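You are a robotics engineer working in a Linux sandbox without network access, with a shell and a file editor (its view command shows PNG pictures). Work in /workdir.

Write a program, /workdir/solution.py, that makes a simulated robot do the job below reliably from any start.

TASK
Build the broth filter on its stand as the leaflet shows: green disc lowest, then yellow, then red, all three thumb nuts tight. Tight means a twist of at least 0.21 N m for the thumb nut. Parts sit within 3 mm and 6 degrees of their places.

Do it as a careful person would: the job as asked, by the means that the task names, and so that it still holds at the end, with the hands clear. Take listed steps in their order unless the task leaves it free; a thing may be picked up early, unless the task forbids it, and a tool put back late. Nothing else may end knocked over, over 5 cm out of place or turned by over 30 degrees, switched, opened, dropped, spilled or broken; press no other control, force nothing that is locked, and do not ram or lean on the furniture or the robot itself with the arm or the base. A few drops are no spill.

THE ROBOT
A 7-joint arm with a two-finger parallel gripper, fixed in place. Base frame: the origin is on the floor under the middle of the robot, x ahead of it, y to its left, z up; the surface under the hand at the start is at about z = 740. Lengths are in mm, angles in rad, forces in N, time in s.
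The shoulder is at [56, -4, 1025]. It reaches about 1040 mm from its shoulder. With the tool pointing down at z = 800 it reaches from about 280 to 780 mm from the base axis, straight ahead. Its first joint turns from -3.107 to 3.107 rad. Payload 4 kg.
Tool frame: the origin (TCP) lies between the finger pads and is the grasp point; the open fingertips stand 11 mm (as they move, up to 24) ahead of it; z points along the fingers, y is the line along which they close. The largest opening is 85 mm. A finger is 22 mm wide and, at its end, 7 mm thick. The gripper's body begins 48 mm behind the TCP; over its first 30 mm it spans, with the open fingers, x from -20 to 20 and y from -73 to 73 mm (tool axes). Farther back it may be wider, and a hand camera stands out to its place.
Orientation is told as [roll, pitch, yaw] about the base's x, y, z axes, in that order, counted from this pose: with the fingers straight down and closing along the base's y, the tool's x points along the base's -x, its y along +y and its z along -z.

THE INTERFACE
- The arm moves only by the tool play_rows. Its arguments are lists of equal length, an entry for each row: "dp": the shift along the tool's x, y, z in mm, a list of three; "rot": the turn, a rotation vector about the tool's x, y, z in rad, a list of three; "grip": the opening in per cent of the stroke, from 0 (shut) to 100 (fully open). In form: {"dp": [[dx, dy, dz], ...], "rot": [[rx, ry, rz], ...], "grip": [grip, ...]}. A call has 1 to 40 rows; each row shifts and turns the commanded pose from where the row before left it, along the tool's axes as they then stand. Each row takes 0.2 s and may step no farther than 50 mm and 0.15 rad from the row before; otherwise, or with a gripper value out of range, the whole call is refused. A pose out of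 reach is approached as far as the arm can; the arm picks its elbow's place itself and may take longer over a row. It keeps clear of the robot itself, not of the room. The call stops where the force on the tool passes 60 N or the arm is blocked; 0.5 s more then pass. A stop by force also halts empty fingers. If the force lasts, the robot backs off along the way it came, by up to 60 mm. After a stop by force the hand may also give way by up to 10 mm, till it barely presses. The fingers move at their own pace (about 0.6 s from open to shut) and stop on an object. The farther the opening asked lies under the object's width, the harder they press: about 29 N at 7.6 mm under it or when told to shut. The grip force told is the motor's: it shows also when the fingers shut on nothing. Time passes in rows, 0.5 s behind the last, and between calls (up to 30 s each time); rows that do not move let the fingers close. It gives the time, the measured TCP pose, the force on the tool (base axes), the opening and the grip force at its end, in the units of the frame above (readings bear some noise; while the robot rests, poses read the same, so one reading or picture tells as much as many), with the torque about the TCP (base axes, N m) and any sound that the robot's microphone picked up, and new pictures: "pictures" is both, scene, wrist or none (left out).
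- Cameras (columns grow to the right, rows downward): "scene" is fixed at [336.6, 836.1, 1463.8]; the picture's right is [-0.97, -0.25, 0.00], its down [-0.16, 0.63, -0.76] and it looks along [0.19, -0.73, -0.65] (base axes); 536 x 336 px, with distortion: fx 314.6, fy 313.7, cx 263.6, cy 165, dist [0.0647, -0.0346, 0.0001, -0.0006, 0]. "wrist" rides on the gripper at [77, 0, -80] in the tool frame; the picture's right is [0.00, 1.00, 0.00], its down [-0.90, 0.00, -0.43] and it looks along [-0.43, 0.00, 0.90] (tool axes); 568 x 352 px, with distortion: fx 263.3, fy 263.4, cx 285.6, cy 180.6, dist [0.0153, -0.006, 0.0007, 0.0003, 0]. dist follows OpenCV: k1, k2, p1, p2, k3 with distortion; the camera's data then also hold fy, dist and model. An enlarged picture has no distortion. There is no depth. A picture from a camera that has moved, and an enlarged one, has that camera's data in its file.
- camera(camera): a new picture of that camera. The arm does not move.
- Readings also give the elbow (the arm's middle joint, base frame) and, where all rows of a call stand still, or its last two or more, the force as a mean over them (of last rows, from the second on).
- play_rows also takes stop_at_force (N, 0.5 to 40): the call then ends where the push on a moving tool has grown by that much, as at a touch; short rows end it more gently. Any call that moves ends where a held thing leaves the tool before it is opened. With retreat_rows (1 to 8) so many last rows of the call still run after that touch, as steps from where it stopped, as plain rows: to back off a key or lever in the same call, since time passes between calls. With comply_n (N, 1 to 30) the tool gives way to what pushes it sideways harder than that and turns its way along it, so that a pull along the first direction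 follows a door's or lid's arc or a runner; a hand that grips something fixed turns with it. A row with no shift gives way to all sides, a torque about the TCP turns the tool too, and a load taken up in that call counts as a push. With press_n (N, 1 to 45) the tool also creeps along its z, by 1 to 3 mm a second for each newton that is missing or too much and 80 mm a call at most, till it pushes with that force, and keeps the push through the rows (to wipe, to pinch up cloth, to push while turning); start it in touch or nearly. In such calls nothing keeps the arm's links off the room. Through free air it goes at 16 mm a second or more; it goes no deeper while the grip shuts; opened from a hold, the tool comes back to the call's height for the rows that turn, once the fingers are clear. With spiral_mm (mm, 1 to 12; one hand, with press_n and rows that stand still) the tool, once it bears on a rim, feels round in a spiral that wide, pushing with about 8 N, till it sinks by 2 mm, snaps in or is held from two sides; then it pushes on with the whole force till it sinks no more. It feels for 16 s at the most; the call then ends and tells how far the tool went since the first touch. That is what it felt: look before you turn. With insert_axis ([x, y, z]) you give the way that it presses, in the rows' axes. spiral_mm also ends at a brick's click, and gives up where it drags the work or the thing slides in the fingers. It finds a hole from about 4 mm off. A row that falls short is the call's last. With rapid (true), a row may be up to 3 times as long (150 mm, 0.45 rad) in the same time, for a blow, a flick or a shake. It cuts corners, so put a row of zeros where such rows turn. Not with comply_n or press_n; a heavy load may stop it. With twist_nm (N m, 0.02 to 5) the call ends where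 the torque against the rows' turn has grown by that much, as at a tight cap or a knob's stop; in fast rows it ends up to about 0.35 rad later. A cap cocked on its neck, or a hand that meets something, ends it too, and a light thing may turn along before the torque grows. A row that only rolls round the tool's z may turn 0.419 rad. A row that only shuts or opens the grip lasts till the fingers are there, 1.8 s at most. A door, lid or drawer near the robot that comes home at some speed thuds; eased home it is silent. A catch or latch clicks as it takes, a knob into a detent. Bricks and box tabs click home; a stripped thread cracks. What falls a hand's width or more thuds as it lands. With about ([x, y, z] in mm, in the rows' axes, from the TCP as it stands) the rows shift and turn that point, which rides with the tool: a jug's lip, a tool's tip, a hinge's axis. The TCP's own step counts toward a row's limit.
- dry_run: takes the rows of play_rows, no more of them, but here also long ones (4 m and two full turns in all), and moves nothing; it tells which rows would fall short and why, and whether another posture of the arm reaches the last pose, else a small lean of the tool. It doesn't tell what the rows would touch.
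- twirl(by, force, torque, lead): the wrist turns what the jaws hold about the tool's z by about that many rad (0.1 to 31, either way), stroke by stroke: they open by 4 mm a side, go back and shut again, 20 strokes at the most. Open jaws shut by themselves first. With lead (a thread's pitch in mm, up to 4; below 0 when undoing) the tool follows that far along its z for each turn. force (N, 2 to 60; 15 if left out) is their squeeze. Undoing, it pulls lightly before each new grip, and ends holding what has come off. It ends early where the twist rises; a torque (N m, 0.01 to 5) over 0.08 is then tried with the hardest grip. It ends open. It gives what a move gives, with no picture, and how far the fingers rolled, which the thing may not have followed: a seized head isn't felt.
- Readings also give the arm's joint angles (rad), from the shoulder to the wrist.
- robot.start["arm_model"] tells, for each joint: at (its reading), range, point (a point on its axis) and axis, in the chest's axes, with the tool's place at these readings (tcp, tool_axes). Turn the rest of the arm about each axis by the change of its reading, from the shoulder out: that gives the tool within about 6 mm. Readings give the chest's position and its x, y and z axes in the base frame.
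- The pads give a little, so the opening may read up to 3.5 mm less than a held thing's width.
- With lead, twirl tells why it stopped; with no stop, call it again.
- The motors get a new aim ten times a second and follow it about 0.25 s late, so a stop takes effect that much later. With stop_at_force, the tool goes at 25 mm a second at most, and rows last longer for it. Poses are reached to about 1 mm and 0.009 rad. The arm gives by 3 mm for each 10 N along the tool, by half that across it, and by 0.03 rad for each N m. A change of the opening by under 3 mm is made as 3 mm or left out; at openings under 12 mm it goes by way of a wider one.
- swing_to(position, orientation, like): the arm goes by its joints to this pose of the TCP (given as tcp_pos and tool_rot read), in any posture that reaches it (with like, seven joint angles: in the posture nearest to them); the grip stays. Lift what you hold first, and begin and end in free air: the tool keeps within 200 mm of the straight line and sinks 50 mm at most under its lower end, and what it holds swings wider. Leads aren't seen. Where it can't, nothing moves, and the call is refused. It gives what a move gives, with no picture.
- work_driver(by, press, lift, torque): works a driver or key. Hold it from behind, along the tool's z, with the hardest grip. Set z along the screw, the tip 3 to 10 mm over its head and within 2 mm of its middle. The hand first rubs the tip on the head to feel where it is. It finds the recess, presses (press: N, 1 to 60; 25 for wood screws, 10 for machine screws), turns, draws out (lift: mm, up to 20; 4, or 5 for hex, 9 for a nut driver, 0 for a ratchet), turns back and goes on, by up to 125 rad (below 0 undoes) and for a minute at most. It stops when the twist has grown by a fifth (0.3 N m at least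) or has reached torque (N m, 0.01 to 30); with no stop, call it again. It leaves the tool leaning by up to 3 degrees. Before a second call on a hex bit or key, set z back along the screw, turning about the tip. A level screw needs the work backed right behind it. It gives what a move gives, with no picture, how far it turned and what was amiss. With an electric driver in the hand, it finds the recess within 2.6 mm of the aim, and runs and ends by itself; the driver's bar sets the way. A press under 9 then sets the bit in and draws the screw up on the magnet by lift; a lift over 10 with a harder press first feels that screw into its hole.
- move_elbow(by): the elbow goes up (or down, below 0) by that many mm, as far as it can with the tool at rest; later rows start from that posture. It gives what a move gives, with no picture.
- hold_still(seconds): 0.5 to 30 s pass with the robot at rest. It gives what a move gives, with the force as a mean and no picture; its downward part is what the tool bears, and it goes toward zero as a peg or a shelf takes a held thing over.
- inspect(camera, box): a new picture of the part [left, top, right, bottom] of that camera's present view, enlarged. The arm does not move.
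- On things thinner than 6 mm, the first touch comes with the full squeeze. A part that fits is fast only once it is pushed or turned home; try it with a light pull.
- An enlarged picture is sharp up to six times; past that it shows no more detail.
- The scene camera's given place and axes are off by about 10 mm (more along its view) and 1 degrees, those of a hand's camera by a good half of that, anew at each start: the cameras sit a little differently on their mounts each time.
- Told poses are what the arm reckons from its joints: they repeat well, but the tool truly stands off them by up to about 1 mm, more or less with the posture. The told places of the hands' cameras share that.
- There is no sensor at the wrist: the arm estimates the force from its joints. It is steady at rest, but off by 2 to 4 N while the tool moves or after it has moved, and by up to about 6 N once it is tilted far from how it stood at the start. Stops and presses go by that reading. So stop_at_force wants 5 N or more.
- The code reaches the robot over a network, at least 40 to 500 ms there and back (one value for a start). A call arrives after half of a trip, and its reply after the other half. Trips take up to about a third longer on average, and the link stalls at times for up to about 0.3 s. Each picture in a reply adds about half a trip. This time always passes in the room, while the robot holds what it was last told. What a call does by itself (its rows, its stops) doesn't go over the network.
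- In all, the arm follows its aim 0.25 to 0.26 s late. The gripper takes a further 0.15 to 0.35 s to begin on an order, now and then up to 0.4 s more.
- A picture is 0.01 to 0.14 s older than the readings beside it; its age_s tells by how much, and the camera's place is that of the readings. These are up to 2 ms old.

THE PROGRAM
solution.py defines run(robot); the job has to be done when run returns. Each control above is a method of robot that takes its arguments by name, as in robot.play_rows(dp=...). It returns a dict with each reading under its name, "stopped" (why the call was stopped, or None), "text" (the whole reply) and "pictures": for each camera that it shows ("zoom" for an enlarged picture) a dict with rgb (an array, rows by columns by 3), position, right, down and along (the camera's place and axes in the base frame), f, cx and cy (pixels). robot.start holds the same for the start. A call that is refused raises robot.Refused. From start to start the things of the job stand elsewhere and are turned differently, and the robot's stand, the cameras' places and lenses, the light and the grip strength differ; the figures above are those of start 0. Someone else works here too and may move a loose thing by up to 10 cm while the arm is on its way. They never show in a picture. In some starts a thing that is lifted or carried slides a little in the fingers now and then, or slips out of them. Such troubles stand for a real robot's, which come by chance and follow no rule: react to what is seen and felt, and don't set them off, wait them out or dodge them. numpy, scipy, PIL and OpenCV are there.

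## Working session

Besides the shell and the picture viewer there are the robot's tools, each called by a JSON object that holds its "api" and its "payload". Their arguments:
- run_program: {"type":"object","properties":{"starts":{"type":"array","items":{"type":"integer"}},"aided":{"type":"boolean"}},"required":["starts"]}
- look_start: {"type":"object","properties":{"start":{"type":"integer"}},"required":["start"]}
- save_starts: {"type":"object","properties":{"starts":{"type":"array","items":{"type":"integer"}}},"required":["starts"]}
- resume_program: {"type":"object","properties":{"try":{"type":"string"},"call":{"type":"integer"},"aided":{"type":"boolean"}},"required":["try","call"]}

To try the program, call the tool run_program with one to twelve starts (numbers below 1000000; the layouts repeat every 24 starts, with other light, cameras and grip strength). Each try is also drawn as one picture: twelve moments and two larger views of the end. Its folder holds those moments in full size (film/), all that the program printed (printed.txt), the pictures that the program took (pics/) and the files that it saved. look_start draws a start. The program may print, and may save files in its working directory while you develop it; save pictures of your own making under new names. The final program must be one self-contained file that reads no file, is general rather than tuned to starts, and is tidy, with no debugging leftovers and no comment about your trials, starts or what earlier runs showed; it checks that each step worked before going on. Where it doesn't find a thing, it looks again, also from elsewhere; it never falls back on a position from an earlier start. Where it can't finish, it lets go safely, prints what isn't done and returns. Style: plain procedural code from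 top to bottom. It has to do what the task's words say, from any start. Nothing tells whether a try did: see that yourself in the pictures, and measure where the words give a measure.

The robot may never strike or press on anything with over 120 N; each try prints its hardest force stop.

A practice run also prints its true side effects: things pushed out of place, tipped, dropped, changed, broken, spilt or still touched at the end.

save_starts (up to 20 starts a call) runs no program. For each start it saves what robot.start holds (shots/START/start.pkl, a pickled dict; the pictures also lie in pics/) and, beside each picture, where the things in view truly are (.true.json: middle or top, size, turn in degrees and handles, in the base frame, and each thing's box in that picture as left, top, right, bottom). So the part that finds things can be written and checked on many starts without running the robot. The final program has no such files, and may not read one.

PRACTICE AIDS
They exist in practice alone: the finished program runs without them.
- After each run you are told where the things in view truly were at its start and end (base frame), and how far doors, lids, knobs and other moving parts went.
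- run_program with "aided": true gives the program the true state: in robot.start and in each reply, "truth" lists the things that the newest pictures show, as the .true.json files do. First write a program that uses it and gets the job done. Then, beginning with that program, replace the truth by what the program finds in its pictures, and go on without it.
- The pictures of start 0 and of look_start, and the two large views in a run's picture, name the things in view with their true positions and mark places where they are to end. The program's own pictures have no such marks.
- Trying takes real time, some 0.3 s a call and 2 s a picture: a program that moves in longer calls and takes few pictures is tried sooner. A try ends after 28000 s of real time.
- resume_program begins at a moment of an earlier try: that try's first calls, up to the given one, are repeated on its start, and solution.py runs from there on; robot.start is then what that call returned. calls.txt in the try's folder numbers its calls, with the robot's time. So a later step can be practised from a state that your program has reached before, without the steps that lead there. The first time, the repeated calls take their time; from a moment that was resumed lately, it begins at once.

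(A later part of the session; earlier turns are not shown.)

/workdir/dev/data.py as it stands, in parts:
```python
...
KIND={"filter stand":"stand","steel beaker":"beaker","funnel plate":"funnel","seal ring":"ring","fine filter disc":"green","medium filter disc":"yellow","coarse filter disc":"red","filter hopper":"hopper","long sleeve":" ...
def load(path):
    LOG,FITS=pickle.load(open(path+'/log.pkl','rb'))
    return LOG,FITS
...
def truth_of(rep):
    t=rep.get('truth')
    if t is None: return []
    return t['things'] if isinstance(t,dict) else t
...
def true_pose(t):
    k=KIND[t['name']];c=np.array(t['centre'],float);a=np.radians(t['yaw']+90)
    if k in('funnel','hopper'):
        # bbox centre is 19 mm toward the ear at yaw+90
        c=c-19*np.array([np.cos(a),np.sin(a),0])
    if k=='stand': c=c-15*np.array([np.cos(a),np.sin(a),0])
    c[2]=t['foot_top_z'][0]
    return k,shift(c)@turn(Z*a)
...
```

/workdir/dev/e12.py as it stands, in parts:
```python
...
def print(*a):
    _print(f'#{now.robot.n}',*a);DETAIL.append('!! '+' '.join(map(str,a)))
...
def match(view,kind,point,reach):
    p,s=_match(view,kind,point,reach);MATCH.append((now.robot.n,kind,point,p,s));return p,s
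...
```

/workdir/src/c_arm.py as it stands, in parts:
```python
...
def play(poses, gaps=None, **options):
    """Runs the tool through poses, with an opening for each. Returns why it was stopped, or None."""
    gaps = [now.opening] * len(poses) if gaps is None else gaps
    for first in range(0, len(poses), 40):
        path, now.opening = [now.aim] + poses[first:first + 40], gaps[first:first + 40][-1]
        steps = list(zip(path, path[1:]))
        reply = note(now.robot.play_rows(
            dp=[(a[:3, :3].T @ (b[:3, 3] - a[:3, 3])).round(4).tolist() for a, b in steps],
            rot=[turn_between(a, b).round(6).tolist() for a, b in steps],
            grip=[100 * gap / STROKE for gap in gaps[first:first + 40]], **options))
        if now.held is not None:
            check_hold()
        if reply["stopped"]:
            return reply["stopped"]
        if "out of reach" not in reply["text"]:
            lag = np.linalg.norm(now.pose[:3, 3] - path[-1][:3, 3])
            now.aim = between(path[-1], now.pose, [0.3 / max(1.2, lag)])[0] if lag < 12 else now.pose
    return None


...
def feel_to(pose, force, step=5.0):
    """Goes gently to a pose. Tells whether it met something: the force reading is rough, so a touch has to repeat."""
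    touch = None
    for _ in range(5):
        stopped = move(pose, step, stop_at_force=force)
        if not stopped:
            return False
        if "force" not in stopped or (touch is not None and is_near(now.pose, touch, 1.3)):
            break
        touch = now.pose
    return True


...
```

```bash
cd /workdir && python dev/pics.py 3 0.8 039_start19:273 :275 :277 :279 :324 :326 10:431 :433 :437
```

```text
(no output)
```

View /tmp/m.png

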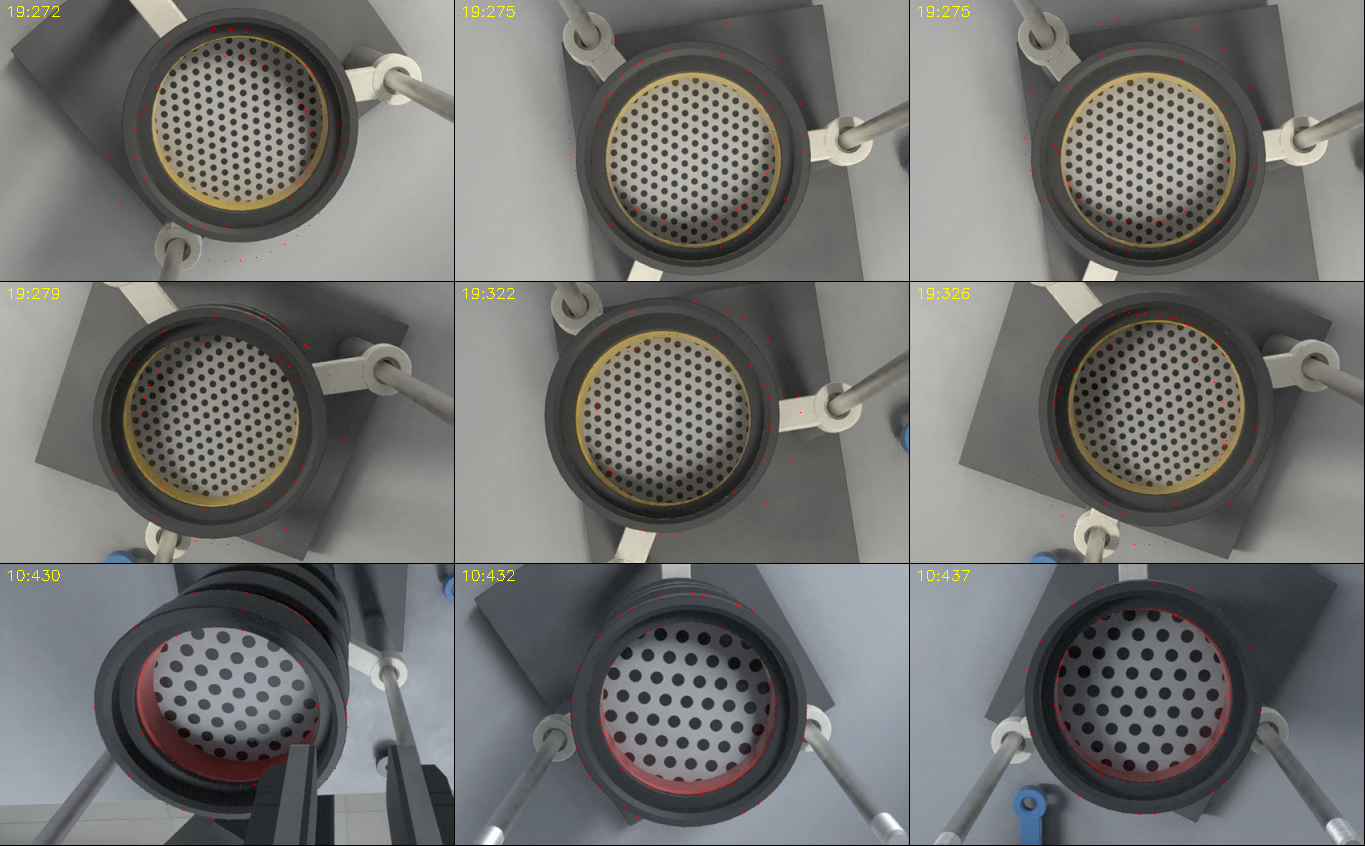

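```bash
cd /workdir && cat > dev/stackrep.py <<'EOF'
# true stack offsets from the stand's axis at each checkpoint (or at given calls)
exec(open('/workdir/dev/data.py').read())
def stack_of(T):
    S=[t for t in T if t['name']=='filter stand']
    if not S: return None
    ax=true_pose(S[0])[1];out=[]
    for t in T:
        k=KIND.get(t['name'])
        if k in('funnel','ring','green','yellow','red','hopper','beaker') and t['centre'][2]>790:
            p=true_pose(t)[1][:3,3]
            if np.linalg.norm(p[:2]-ax[:2,3])<20: out.append((t['centre'][2],k,(p[:2]-ax[:2,3]).round().astype(int).tolist(),t['tilt'],t['foot_top_z']))
    return ax,sorted(out)
for path in sorted(glob.glob('/workdir/runs/'+sys.argv[1])):
    LOG,FITS=load(path);C=pickle.load(open(path+'/ckpt.pkl','rb'));ns=[int(a) for a in sys.argv[2:]]
    if not ns: ns=[max([n for n in C if pickle.loads(C[n])[0]==12] or [max(C)])]
    for n in ns:
        best=None
        for m,name,kw,rep,pics in LOG:
            if m<=n and pics and stack_of(truth_of(rep)): best=(m,stack_of(truth_of(rep)))
        m,(ax,st)=best
        print(path.split('runs/')[1],m,' '.join(f'{k[:3]}{d[0]:+d}{d[1]:+d}/{tl}'+(f'@{ft[0]:.0f}' if len(sys.argv)>2 else '') for z,k,d,tl,ft in st))
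EOF
python dev/stackrep.py '039_start19' 187 203 219 235 253 266 272 326 382 412; python dev/stackrep.py '039_start10' 300 339 380 406 430 1134; python dev/stackrep.py '039_start[28]';python dev/stackrep.py '039_start1[2368]'; python dev/stackrep.py '036_start[0356]'
```

```text
039_start19 181 bea+1+1/0@758 fun-2+1/0@1032
039_start19 198 bea+1+1/0@758 fun+0+1/0@849 rin+0+0/0@901
039_start19 214 bea+1+1/0@758 fun+0+1/0@849 rin+0+1/0@867 gre+0+1/0@911
039_start19 230 bea+1+1/0@758 fun+0+1/0@849 rin+0+1/0@867 gre+0+1/0@878 rin+0+0/0@929
039_start19 248 bea+1+1/0@758 fun+0+2/0@849 rin-1+2/0@868 gre+0+3/0@878 rin+0+3/0@897 yel+1+3/1@940
039_start19 264 bea+1+1/0@758 fun+0+2/0@849 rin-1+2/0@867 gre+0+3/0@878 rin+0+3/0@896 yel+0+3/0@907 rin-1+3/0@957
039_start19 272 bea+1+1/0@758 fun-1+1/0@849 rin-2+0/0@867 gre-3+0/0@878 rin-3-1/0@896 yel-3-2/0@907 rin-3-3/0@925
039_start19 326 bea+1+1/0@758 fun-1+1/0@849 rin-2+1/0@867 gre-3+2/0@878 rin-3+2/0@896 yel-4+3/0@907 rin-5+3/0@925
039_start19 377 bea+1+1/0@758 fun-1+1/0@849 rin-2+1/0@867 gre-3+2/0@878 rin-3+2/0@896 yel-4+3/0@907 rin-5+3/0@925 rin-4+1/0@958
039_start19 408 bea+1+1/0@758 fun-1+0/0@849 rin-2+0/0@867 gre-3-1/0@878 rin-3-1/0@896 yel-4-2/0@907 rin-5-2/0@925
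039_start10 299 bea+1+0/0@758 fun+0+0/0@849 rin+0+0/0@867
039_start10 336 bea+1+0/0@758 fun+0+0/0@849 rin+0+0/0@867 gre+0+0/0@878 rin+0+0/0@896
039_start10 377 bea+1+0/0@758 fun+0+0/0@849 rin+0+0/0@867 gre+0+0/0@878 rin+0+0/0@896 yel-1+0/0@907 rin+0+0/0@957
039_start10 403 bea+1+0/0@758 fun+0+0/0@849 gre+0+0/0@878 rin+0+0/0@896 yel+0-1/0@907 rin+0-1/0@925 red+0-1/0@936
039_start10 430 bea+1+0/0@758 fun+0+0/0@849 rin+0+0/0@867 gre+0+0/0@878 rin-1+1/0@896 yel-2+1/0@907 rin-1+1/0@925 red-2+2/0@936 rin-3+2/0@954
039_start10 1130 bea+1+0/0@758 fun+0+0/0@849 rin-1+0/0@867 gre-1+1/0@878 rin-2+1/0@896 yel-3+2/0@907 rin-4+2/0@925 red-4+3/0@936 rin-5+3/0@954 hop+0+0/0@1022
039_start2 299 bea+0+1/0 fun+0+1/0 rin+0+2/0 gre+0+2/0 rin+0+2/0 yel+0+2/0 rin+0+2/0 red+1+2/0 rin+1+2/0
039_start8 326 bea+0+0/0 fun-1+0/0 rin+0+1/0 gre+0+1/0 rin+0+1/0 yel+0+0/0 rin+0+0/0 red+1+0/0 rin+1+0/0
039_start12 299 bea+1+0/0 fun+1+0/0 rin+1+0/0 gre+1+0/0 rin+1+0/0 yel+1-1/0 rin+1-1/0 red+1-2/0 rin+1-2/0
039_start13 303 bea+0+1/0 fun+1+1/0 rin+2+1/0 gre+2+1/0 rin+2+1/0 yel+3+2/0 rin+3+2/0 red+3+2/0 rin+3+3/0
039_start16 366 bea+0+0/0 fun-1+1/0 rin-1+2/0 gre+0+2/0 rin+0+2/0 yel+0+1/0 rin+0+1/0 red+1+1/0 rin+2+1/0
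039_start18 738 bea+0+0/0 fun-1+1/0 rin+0+0/0 gre+0-1/0 rin+1-1/0 yel+1-1/0 rin+2+0/0 red+2+0/0 rin+3+0/0
036_start0 275 bea+1-1/0 fun+1-1/0 rin+1-1/0 gre+1-1/0 rin+1-1/0 yel+1-2/0 rin+2-2/0 red+2-2/0 rin+1-2/0
036_start3 293 bea+1+0/0 fun+0+0/0 rin+1+0/0 gre+1+1/0 rin+1+1/0 yel+1+1/0 rin+1+1/0 red+1+2/0 rin+0+2/0
036_start5 297 bea+1+0/0 fun+0+0/0 rin+1+1/0 gre+1+0/0 rin+1+1/0 yel+1+1/0 rin+1+2/0 red+1+2/0 rin+1+1/0
036_start6 365 bea+1+1/0 fun+1+1/0 rin+2+1/0 gre+2+1/0 rin+2+2/0 yel+2+2/0 rin+2+2/0 red+2+2/0 rin+2+3/0
```

```bash
cd /workdir && cat > dev/seg.py <<'EOF'
# python dev/seg.py RUN a b : calls a..b with only the last fit of each kind per picture
import sys,re
run,a,b=sys.argv[1],int(sys.argv[2]),int(sys.argv[3]);n=0;out=[]
for l in open(f'/workdir/runs/{run}/detail.txt'):
    m=re.match(r'\s+(?:fit)?#(\d+)',l)
    if m: n=int(m.group(1))
    if a<=n<=b:
        l=re.sub(r"'insert_axis': \[.*?\]","",l.strip()).replace('play_rows ','').replace("stop_at_force","saf")
        l=re.sub(r'stopped in row (\d+): (.{28}).*',r'STOP r\1 \2',l);l=re.sub(r' mean force.*| stops so far.*| turn \[-?0.0, -?0.0, -?0.0\]','',l)
        if l.startswith('fit') and out and out[-1].split()[:2]==l.split()[:2]:
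            if len(sys.argv)>4 or float(l.split()[3][1:])+float(l.split()[2][1:])/2<float(out[-1].split()[3][1:])+float(out[-1].split()[2][1:])/2-0.01: continue
            out.pop()
        out.append(l[:190])
print('\n'.join(out))
EOF
python dev/seg.py 039_start19 244 272; echo; python dev/seg.py 039_start10 422 431
```

```text
fit#244 yellow q0.60 e0.70 at [187.7, 462.0, 774.2] moved [0.0, 0.0, 0.0] turn [0.0, -0.1, 0.0]
#245 t490.9 n19  p[488.1, 356.1, 966.4] F[0.1, -0.6, 1.1] g71.7 q3=0.349
fit#246 yellow q0.63 e0.66 at [487.1, 356.8, 938.1] moved [-0.0, -0.0, 0.0] turn [0.2, 0.1, -0.0]
fit#246 ring q0.80 e0.71 at [486.5, 359.7, 896.3] moved [-0.3, -0.0, 0.0]
#247 t492.6 n1  p[487.8, 359.0, 967.9] F[0.9, -0.8, 0.0] g71.7 q3=0.349
fit#248 yellow q0.64 e0.65 at [487.2, 359.9, 939.4] moved [-0.0, 0.0, -0.0]
fit#248 ring q0.76 e0.71 at [486.6, 359.8, 896.3] moved [0.1, 0.1, 0.0]
#249 t494.3 n1  p[487.0, 359.3, 955.1] F[1.2, -0.3, 1.0] g71.7 q3=0.347
#250 t495.2 n1  p[487.3, 359.7, 947.1] F[2.7, 0.6, 0.6] g71.7 q3=0.346
#251 t497.2 n6 {'saf': 8} p[487.8, 358.9, 934.5] F[1.5, -0.4, 1.3] g71.7 q3=0.34
#252 t498.4 n1  p[487.3, 358.7, 934.6] F[2.2, 0.1, -0.3] g85.3 q3=0.339
#253 t499.8 n3  p[487.8, 358.9, 973.5] F[1.0, 0.2, -0.4] g85.3 q3=0.34
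fit#254 yellow q0.50 e0.73 at [486.9, 359.5, 907.2] moved [0.2, 0.1, 0.2] turn [0.1, -0.1, -0.0]
== 9 call 254 t 499.8
#255 t507.6 n12  p[391.6, 476.9, 821.6] F[2.5, 0.8, 1.0] g21.8 q3=0.148
fit#256 ring q0.62 e0.68 at [358.7, 496.3, 740.0] moved [0.3, 0.3, 0.0]
#257 t509.1 n3  p[391.6, 477.3, 789.9] F[-0.9, -0.6, 1.5] g21.8 q3=0.14
fit#258 ring q0.63 e0.70 at [358.9, 496.4, 740.0] moved [0.1, 0.1, 0.0]
#259 t511.1 n4 {'saf': 9} p[391.7, 477.3, 775.3] F[-0.6, -0.7, 1.0] g21.8 q3=0.136
#260 t512.4 n1  p[391.7, 477.5, 775.5] F[0.2, -0.6, 1.4] g6.5 q3=0.134
#261 t513.8 n4  p[391.5, 477.1, 810.5] F[0.8, -0.1, -0.5] g6.5 q3=0.164
fit#262 ring q0.66 e0.75 at [357.4, 497.3, 774.8] moved [-0.2, -0.0, -0.5] turn [0.3, 0.6, 0.0]
#263 t520.0 n17  p[492.4, 321.1, 993.0] F[0.0, -0.2, 1.7] g6.1 q3=0.351
fit#264 ring q0.74 e0.78 at [485.9, 359.8, 957.2] moved [0.0, -0.0, 0.1] turn [-0.0, -0.1, 0.0]
fit#264 yellow q0.53 e0.67 at [486.7, 359.3, 907.0] moved [0.0, -0.0, 0.0]
#265 t521.6 n1  p[492.3, 320.9, 980.3] F[2.1, -1.4, 1.5] g6.1 q3=0.38
#266 t522.5 n1  p[493.2, 321.2, 972.2] F[2.0, -1.9, 3.0] g6.1 q3=0.379
#267 t524.3 n6 {'saf': 8} p[493.2, 320.9, 960.9] F[-0.3, -0.4, 4.3] g6.1 q3=0.374
#268 t525.5 n1  p[494.2, 320.9, 960.5] F[-0.8, 0.2, 1.6] g20.1 q3=0.375
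#269 t526.8 n3  p[494.1, 320.6, 992.4] F[0.7, 0.1, 0.1] g20.1 q3=0.377
fit#270 ring q0.22 e0.29 at [484.6, 359.3, 925.3] moved [-0.1, -0.0, -0.0] turn [-0.0, 0.2, -0.0]
#271 t530.5 n13  p[484.3, 373.4, 1100.2] F[1.6, -0.6, 0.3] g20.1 q3=0.705
fit#272 ring q0.22 e0.35 at [487.7, 361.4, 925.2] moved [0.0, 0.1, -0.1] turn [0.1, -0.0, 0.0]

fit#422 ring q0.70 e0.75 at [280.9, 618.6, 775.6] moved [-0.2, 0.0, -0.3] turn [0.1, 0.2, -0.0]
#423 t695.5 n17  p[457.6, 301.8, 1022.1] F[0.3, -0.4, -1.4] g6.3 q3=0.134
fit#424 ring q0.72 e0.72 at [430.7, 331.2, 986.6] moved [0.1, -0.0, 0.1] turn [-0.1, -0.0, 0.0]
fit#424 red q0.56 e0.64 at [431.2, 332.1, 936.0] moved [-0.4, -0.0, 0.0]
#425 t697.2 n1  p[458.6, 302.5, 1008.4] F[0.7, 0.4, -1.2] g6.0 q3=0.131
#426 t698.0 n1  p[457.3, 302.6, 1000.8] F[-0.2, -0.1, -1.4] g6.0 q3=0.129
#427 t699.8 n6 {'saf': 8} p[458.6, 302.8, 990.1] F[-0.8, -0.8, 0.9] g6.3 q3=0.127
#428 t701.0 n1  p[459.0, 302.5, 989.5] F[-0.3, -1.2, 1.9] g20.1 q3=0.129
#429 t702.2 n3  p[458.2, 303.0, 1020.2] F[-0.8, 0.6, -1.1] g20.1 q3=0.159
fit#430 ring q0.67 e0.76 at [428.8, 334.8, 954.7] moved [-0.4, 0.7, 0.4] turn [-0.2, 0.2, 0.0]
#431 t706.9 n18  p[428.1, 346.5, 1129.2] F[0.8, 0.6, -0.6] g20.1 q3=0.658
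```

```bash
cd /workdir && wc -l src/*.py && ls runs | tail -15
```

```text
    98 src/a_head.py
    96 src/b_parts.py
   302 src/c_arm.py
   273 src/d_see.py
   371 src/e_find.py
   279 src/f_look.py
   172 src/g_grasp.py
   263 src/h_skills.py
   118 src/i_nuts.py
   156 src/z_run.py
  2128 total
036_start3
036_start5
036_start6
037_start15
038_start15
039_start10
039_start12
039_start13
039_start16
039_start18
039_start19
039_start2
039_start20
039_start8
039_start9
```

```bash
cd /workdir && cat src/h_skills.py
```

```text
# ---------------------------------------------------------------- picking and placing


def sight(thing, reach):
    """Measures a loose thing anew, and which way up it lies. Tells whether it is still about where it was."""
    kind, view = thing.kind, look_at(thing.kind, thing.pose, reach + 3)
    guesses = [thing.pose] if kind in SYMMETRIC else [thing.pose, flipped(kind, thing.pose)]
    poses = [fit_standing([view], kind, guess, reach)[0] for guess in guesses]
    scores = [edge_score(view, kind, pose) - handicap for pose, handicap in zip(poses, (0, 0.05))]
    if max(scores) > 0.33:
        thing.pose = poses[np.argmax(scores)]
    return max(scores) > 0.33


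def check_hold():
    """Raises Trouble where the fingers no longer hold the thing."""
    thing, width = now.held, GRIPS[now.held.kind].width
    if not max(1.0, width - 5.5) < now.gap < width + 5:
        now.held, thing.pose = None, now.pose @ now.in_hand
        forget(thing)
        raise Trouble(f"the {thing.kind} is not in the fingers")


def pinch_frame(kind, pose):
    """Where the fingers pinch a held part: y is the line along which they close, z lies nearest to the part's axis."""
    across = now.pose[:3, 1]
    up = unit(pose[:3, 2] - (pose[:3, 2] @ across) * across)
    frame = shift(apply(pose, Z * GRIPS[kind].waist))
    frame[:3, :3] = np.array([np.cross(across, up), across, up]).T
    return frame


def is_between_pads(kind, pose):
    """Whether a part at a pose would have the place at which it is pinched between the pads."""
    line = np.vstack([circle(GRIPS[kind].offset, height, 72) for height in np.linspace(0, SHAPES[kind].height, 20)])
    x, y, z = apply(inverse(now.pose) @ pose, line).T
    return np.any((np.abs(x) < 13) & (np.abs(y) < 5) & (z < tip_reach(now.gap) + 1.5))


def fit_held(view, kind, pose, turning, handicap):
    """Draws a held part's pose onto a picture's edges as it can slide, or also turn, in the fingers, with a score."""
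    if kind in EARED and turning:
        trials = np.array([pose @ turn(Z * spin) for spin in np.arange(-0.2, 0.2, 0.008)])
        pose = trials[edge_scores(view, kind, pose, trials, 0.6).argmax()]
    freedom = np.r_[2, 0.7, 1, turning * np.array([0.04 if kind == "ring" else 0.01, 0.06, 0.06 * (kind in EARED)])]
    for _ in range(2):
        pose, quality = fit([view], kind, pose, freedom, pinch_frame(kind, pose))
    score = edge_score(view, kind, pose) + certainty(view, kind, pose) / 2 + (quality - 0.45) / 3
    return Record(pose=pose, score=score * is_between_pads(kind, pose) - handicap)


def turned_far(view, kind, pose):
    """Poses that a held part may have after it has turned in the fingers by much."""
    frame, guesses = pinch_frame(kind, pose), []
    ticks = np.linspace(-1, 1, 15) * min(22, size_of(kind))
    shifts = np.array([shift(a * frame[:3, 0] + (b - ticks[-1] / 2) * Z) for a in ticks for b in ticks])
    for angle in np.linspace(-1, 1, 15) * min(1.5, 36 / size_of(kind)):
        turned_pose = frame @ turn(Y * angle) @ inverse(frame) @ pose
        scores = edge_scores(view, kind, turned_pose, shifts @ turned_pose, 0.09 * ticks[-1])
        guesses.append((scores.max(), shifts[scores.argmax()] @ turned_pose))
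    spreads = [0.1 * ticks[-1], 1.5 if GRIPS[kind].offset else 0.3, 0.1 * ticks[-1], 0.06 * bool(GRIPS[kind].offset), 0.08, 0]
    return [home_in([view], kind, guess, frame, spreads)[0] for _, guess in sorted(guesses, key=lambda one: -one[0])[:5]]


def measure_hold(view=None):
    """Measures how the held thing lies in the fingers, and tells whether that can be seen.

    A slide or a turn in them is believed only where it fits clearly better.
    """
    check_hold()
    kind, pose = now.held.kind, now.pose @ now.in_hand
    view = view or look_at(kind, pose, 12)
    pose = fit([view], kind, pose, [0.1, 1, 0.1, 0, 0, 0], now.pose)[0]
    frame = pinch_frame(kind, pose)
    slid = best_shift(view, kind, pose, 9, (frame[:3, 0] * (0.4 if kind == "sleeve" else 1), frame[:3, 2]))
    fits = [fit_held(view, kind, pose, False, 0), fit_held(view, kind, slid, False, 0.03)]
    if kind != "sleeve":
        guesses = (pose, slid, home_in([view], kind, pose, frame, [3, 0.3, 3, 0.08 * (kind == "ring"), 0.15, 0])[0])
        fits += [fit_held(view, kind, guess, True, 0.03 if kind in EARED else 0.07) for guess in guesses]
    best = max(fits, key=lambda one: one.score)
    for _ in range(2):
        if best.score < (0.5 if kind == "sleeve" else 0.6):
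            view = look_at(kind, best.pose, min(35, 1.5 * size_of(kind)))
            reach = min(20, size_of(kind) / 2)
            slid = best_shift(view, kind, shift(-Z * reach) @ pose, reach, (frame[:3, 0] * 0.2, Z))
            fits += [fit_held(view, kind, slid, False, 0.06)]
            fits += [fit_held(view, kind, guess, True, 0.12) for guess in turned_far(view, kind, best.pose)]
            best = max(fits, key=lambda one: one.score)
    if best.score > 0.4:
        now.in_hand = inverse(now.pose) @ best.pose
    return best.score > 0.4


def drag_clear(thing):
    """Draws a thing that cannot be taken where it lies away from what is next to it, with the fingertips on top."""
    tool, way = clearing_drag(thing)
    now.opening = 0.0
    travel(shift(Z * 40) @ tool)
    move(shift(Z * 12) @ tool)
    feel_to(shift(-Z * 6) @ tool, 7)
    play([now.aim] * 2 + [shift(way * far) @ now.aim for far in range(3, 31, 3)],
         press_n=8, insert_axis=(-now.pose[2, :3]).tolist())
    now.aim, thing.pose = now.pose, shift(18 * way) @ thing.pose
    forget(thing)
    rise(40)


def pick(thing, seat):
    """Takes a thing if it can be taken. Tells whether it is held in a way that serves to seat it."""
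    kind, hold = thing.kind, GRIPS[thing.kind]
    if tilt_of(thing.pose) > 0.01 and not study(thing):
        now.things = [other for other in now.things if other is not thing]
        now.mirages.append(thing)
        raise Trouble(f"what looked like the {kind} is none")
    upright = tilt_of(thing.pose) < 0.25
    grasp, serves = choose_grasp(thing, seat) if upright else (righting_grasp(thing), False)
    if grasp is None:
        drag_clear(thing)
        return False
    if upright:
        now.opening, back = hold.opening, Z * (SHAPES[kind].height - hold.tip + 8)
    else:
        now.opening, back = hold.snug, -(thing.pose @ grasp)[:3, 2] * (30 if size_of(kind) < 30 or hold.offset else 50)
    thing.tried.append(grasp)
    near, up = shift(back) @ thing.pose @ grasp, thing.pose[:3, 2]
    over = raised(near, near[2, 3] + 32)
    travel(near if over is None else over)
    for reach in (min(20, 3 + 0.5 * size_of(kind)), 3):
        if not sight(thing, reach):
            forget(thing)
            raise Trouble(f"the {kind} is not where it was")
        if thing.pose[:3, 2] @ up < 0:
            return False
        if reach > 3:
            move(shift(back) @ thing.pose @ grasp)
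    if feel_to(thing.pose @ grasp, 9) and not is_near(now.pose, thing.pose @ grasp, 2):
        move(shift(back) @ now.aim)
        raise Trouble(f"the fingers met something beside the {kind}")
    set_gap(0)
    now.held = thing
    now.in_hand = inverse(now.pose) @ thing.pose
    now.in_hand[1, 3] = inverse(grasp)[1, 3]
    check_hold()
    if kind == "sleeve" and abs(thing.pose[2, 3] - TABLE - BLOCK_TOP) < 4:
        now.things.append(loose("peg", thing.pose))
    rise(35, 15.0)
    return measure_hold() and serves and tilt_of(now.pose @ now.in_hand) < 0.3


def let_go():
    """Opens the fingers where the held thing now rests, and draws the hand up."""
    thing, hold, now.held = now.held, GRIPS[now.held.kind], None
    thing.pose, thing.tried = now.pose @ now.in_hand, []
    set_gap(min(hold.opening, hold.width + 13))
    rise(SHAPES[thing.kind].height - hold.tip + 25, 25.0)


def set_down():
    """Puts the held thing on a free place of the table, upright if the hold allows."""
    thing = now.held
    place = free_place(thing)
    travel(shift(Z * 40) @ putting_down(place))
    seen = measure_hold()
    move(shift(Z * 30) @ putting_down(place))
    feel_to(shift(-Z * 0.5) @ putting_down(place), 7, 5.0)
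    let_go()
    if not seen or tilt_of(thing.pose) > (0.17 if thing.kind == "sleeve" else 0.5):
        forget(thing)
    thing.pose = shift([*middle_of(thing.kind, thing.pose)[:2], TABLE]) @ turn(Z * heading_of(thing.pose))


def stack():
    """The parts that sit on the stand's axis, from the top down."""
    return sorted((t for t in now.things if t.seat is not None and apart(t.seat, np.eye(4)) < 5),
                  key=lambda t: -t.seat[2, 3])


def sight_seat(kind):
    """Measures anew the held thing and what it is to go onto, and corrects the stand's place by that."""
    if kind in ON_RODS:
        marks, shown = [("rods", np.eye(4))], np.vstack([np.array(RODS) + Z * h for h in (ROD_TOP, ROD_TOP - 25)])
    elif kind == "beaker":
        marks, shown = [("stand", np.eye(4))], circle(60, PLATE_TOP, 12)
    else:
        marks = [(t.kind, t.seat) for t in stack()[:1] + things_of("funnel")]
        shown = apply(marks[0][1], circle(52, SHAPES[marks[0][0]].height, 12))
    held = apply(now.pose @ now.in_hand, SHAPES[kind].cloud)
    view = close_up(np.vstack([apply(now.stand.pose, shown), held]), 9)
    if not measure_hold(view) or tilt_of(now.pose @ now.in_hand) > 0.25:
        back_off()
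        set_down()
        raise Trouble(f"the {kind} had shifted in the fingers")
    view.covers = covers()
    for reach, (mark, local) in product((5, 14), marks):
        pose = best_shift(view, mark, now.stand.pose @ local, reach)
        pose = fit([view], mark, pose, [2, 2, 0, 0, 0, 0.01 if kind in EARED else 0])[0]
        if edge_score(view, mark, pose) > (0.33 if mark == "rods" else 0.4):
            return set_stand(pose @ inverse(local))
    if not now.stand_checked:
        raise Trouble("the stand is not as it was")


def seat_held(seat):
    """Brings the held thing over its seat and lowers it till it rests there. Returns the seat as it is turned."""
    kind, entry = now.held.kind, entry_height(now.held.kind, seat)
    cost, seat = best_seating(kind, seat, now.in_hand, obstacles())
    if cost == np.inf:
        raise Trouble(f"the {kind} cannot be seated as it is held")

    def over(height):
        return now.stand.pose @ shift(Z * height) @ seat @ inverse(now.in_hand)

    def height():
        return (now.pose @ now.in_hand)[2, 3] - (now.stand.pose @ seat)[2, 3]

    travel(over(entry + 25))
    for _ in range(3):
        sight_seat(kind)
        if is_near(now.aim, over(entry + 25), 3):
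            break
        move(over(entry + 25))
    move(over(entry + 12))
    move(over(entry + 4))
    feel_to(over(entry - (7.5 if kind == "nut" else 9)), 12 if kind == "nut" else 8, 3.0)
    if height() > entry - 2.8:
        play([now.aim] * 2, press_n=8, spiral_mm=5, insert_axis=(-now.pose[2, :3]).tolist())
        now.aim = now.pose
        if height() < entry - 2.8:
            found = ((now.stand.pose @ seat)[:3, 3] - (now.pose @ now.in_hand)[:3, 3]) * [1, 1, 0]
            now.in_hand = inverse(now.pose) @ shift(found) @ now.pose @ now.in_hand
    if height() < entry - 2.8 and kind != "nut" and height() > 0.5:
        feel_to(over(-3), 13, 5.0)
    if height() > {"nut": entry - 2.8, "washer": 7}.get(kind, 3):
        raise Trouble(f"the {kind} did not go down to its seat")
    return seat


def sits(kind, seat):
    """Whether a look shows a part on its seat. Those of the stack must show clearly, as the one below is like them."""
    place = now.stand.pose @ seat
    view = look_at(kind, place, 8)
    pose = fit([view], kind, best_shift(view, kind, place, 2), [2, 2, 1, 0.03, 0.03, 0])[0]
    least = 0.27 if size_of(kind) < 20 or kind == "sleeve" else 0.38 if kind in EARED else 0.54
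    return (edge_score(view, kind, pose) > least and tilt_of(pose) < 0.04 + 1 / size_of(kind)
            and np.linalg.norm(middle_of(kind, pose) - middle_of(kind, place)) < 3)


def is_in_place(kind, seat):
    """Whether a part is seen on its seat from one of three sides."""
    poses = outlooks(middle_of(kind, now.stand.pose @ seat), (260, 300, 220), 3)
    return any(sits(kind, seat) for _ in visits(poses))


def back_off():
    """Goes straight up till the hand and its load are over the things near them."""
    points = obstacles()
    near = points[np.linalg.norm(points[:, :2] - now.pose[:2, 3], axis=1) < 110, 2]
    hand = hand_corners(now.gap) if now.held is None else np.vstack([hand_corners(now.gap), load_points()])
    if now.held is None and now.opening == 0:
        set_gap(now.gap + 8)
    rise(max(20, near.max(initial=TABLE + 40) + 20 - apply(now.pose, hand)[:, 2].min()))
```

```bash
cd /workdir && cat src/z_run.py
```

```text
# ---------------------------------------------------------------- the job

def begin(robot):
    vars(now).clear()
    now.robot, now.things, now.last_seen, now.held, now.in_hand = robot, [], {}, None, None
    now.mount, now.doubt, now.slopes, now.opening = np.eye(4), 10.0, [], STROKE
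    now.mirages, now.stand_checked = [], False
    now.spread, now.area = np.zeros((0, 2)), np.array([[1.0, 0, -2000]])
    note(robot.start)
    learn_arm(robot.start)
    now.lens = view_of(robot.start["pictures"]["wrist"])


def steps():
    """The parts in the order of the leaflet, each with its seat in the stand's frame."""
    order = [("sleeve", rod + Z * PLATE_TOP) for rod in RODS] + [("beaker", Z * RECESS_FLOOR)]
    level = PLATE_TOP + 85
    for kind in ("funnel", "green", "yellow", "red"):
        order += [(kind, Z * level), ("ring", Z * (level + 18.3))]
        level += 29
    order.append(("hopper", Z * level))
    order += [("washer", rod + Z * (level + 21.3)) for rod in RODS] + [("nut", rod + Z * NUT_SEAT) for rod in RODS]
    return [(kind, shift(place)) for kind, place in order]


def steps_left():
    def is_done(kind, seat):
        return any(t.seat is not None and apart(t.seat, seat) < 5 and abs(t.seat[2, 3] - seat[2, 3]) < 20
                   for t in things_of(kind))

    return [(kind, seat) for kind, seat in steps() if not is_done(kind, seat)]


def take(kind, seat):
    """Gets a part of a kind into the fingers, so that it can be seated."""
    for _ in range(6):
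        if not any(thing.seat is None for thing in things_of(kind)) and not hunt((kind,), True):
            now.mirages = []
            raise Trouble(f"no {kind} was found")
        thing = min((t for t in things_of(kind) if t.seat is None),
                    key=lambda t: apart(t.pose, shift(now.shoulder)) + 300 * len(t.tried))
        if pick(thing, seat):
            return
        if now.held is not None:
            set_down()
    raise Trouble(f"the {kind} could not be taken in a way that serves")


def put(seat):
    """Seats the held thing and checks that it is there."""
    thing, seat = now.held, seat_held(seat)
    if thing.kind == "nut":
        start_nut(seat)
        run_down(thing)
        return leave_nut()
    let_go()
    thing.seat, thing.pose = seat, now.stand.pose @ seat
    if not sits(thing.kind, seat) and not is_in_place(thing.kind, seat):
        forget(thing)
        raise Trouble(f"the {thing.kind} is not seen on its seat")


def look_round(place):
    """Checks the loose things round a place, and looks for those that have gone."""
    near = [t for t in now.things if t.kind in GRIPS and t.seat is None and t is not now.held
            and apart(t.pose, place) < 150]
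    for _ in visits(outlooks(place[:3, 3] * [1, 1, 0] + Z * TABLE, (400, 460, 340), 3, TABLE + 200) if near else ()):
        near = [thing for thing in near if not sight(thing, 6)]
        if not near:
            break
    for thing in near:
        forget(thing)
    for kind in {thing.kind for thing in near}:
        hunt((kind,), False)


def recover(kind, seat, mishaps):
    """Gets clear after a mishap at a step, and takes in how things are now."""
    place = now.pose
    back_off()
    if now.held is not None and (mishaps % 2 == 0 or now.held.kind != kind):
        set_down()
    if apart(place, now.stand.pose) < 200:
        find_stand()
        now.stand_checked = True
        if missing(kind) and kind != "nut" and is_in_place(kind, seat):
            now.things.append(loose(kind, now.stand.pose @ seat))
            now.things[-1].seat = seat
        elif not missing(kind) and apart(seat, np.eye(4)) < 5 and len(stack()) > 1:
            top = stack()[0]
            if not is_in_place(top.kind, top.seat):
                forget(top)
    look_round(place)


def build():
    """Does the steps of the leaflet that are left, with new attempts after mishaps, and tightens the nuts."""
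    mishaps, failed = Counter(), False
    while True:
        left = steps_left()
        kind, seat = (left or steps()[-1:])[0]
        try:
            if failed:
                failed = False
                recover(kind, seat, mishaps[len(left)])
            elif not left:
                return tighten()
            else:
                if now.held is not None and now.held.kind != kind:
                    set_down()
                if now.held is None:
                    take(kind, seat)
                put(seat)
                now.stand_checked = False
        except Trouble as trouble:
            print(f"{kind}: {trouble}; trying again.")
            failed = True
            mishaps[len(steps_left())] += 1
            if max(mishaps.values()) > 9:
                raise


def prepare():
    """Surveys the table, and after a mishap gets clear and does so again."""
    for attempts_left in (2, 1, 0):
        try:
            return survey()
        except Trouble as trouble:
            if not attempts_left:
                raise
            print(f"{trouble}; looking again.")
            back_off()


def withdraw():
    """Puts down what is held and takes the hand clear of everything."""
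    try:
        back_off()
        if now.held is not None:
            set_down()
        travel(overview_pose(azimuth_of(now.pose[:3, 3])))
    except (Trouble, now.robot.Refused) as trouble:
        print(f"The hand could not be parked: {trouble}.")


def run(robot):
    begin(robot)
    try:
        prepare()
        build()
        print("The filter is built and all three nuts are tight.")
    except (Trouble, robot.Refused) as trouble:
        print(f"Stopped: {trouble}. Not done: {''.join(kind + ', ' for kind, _ in steps_left())}tightening the nuts.")
    withdraw()
```

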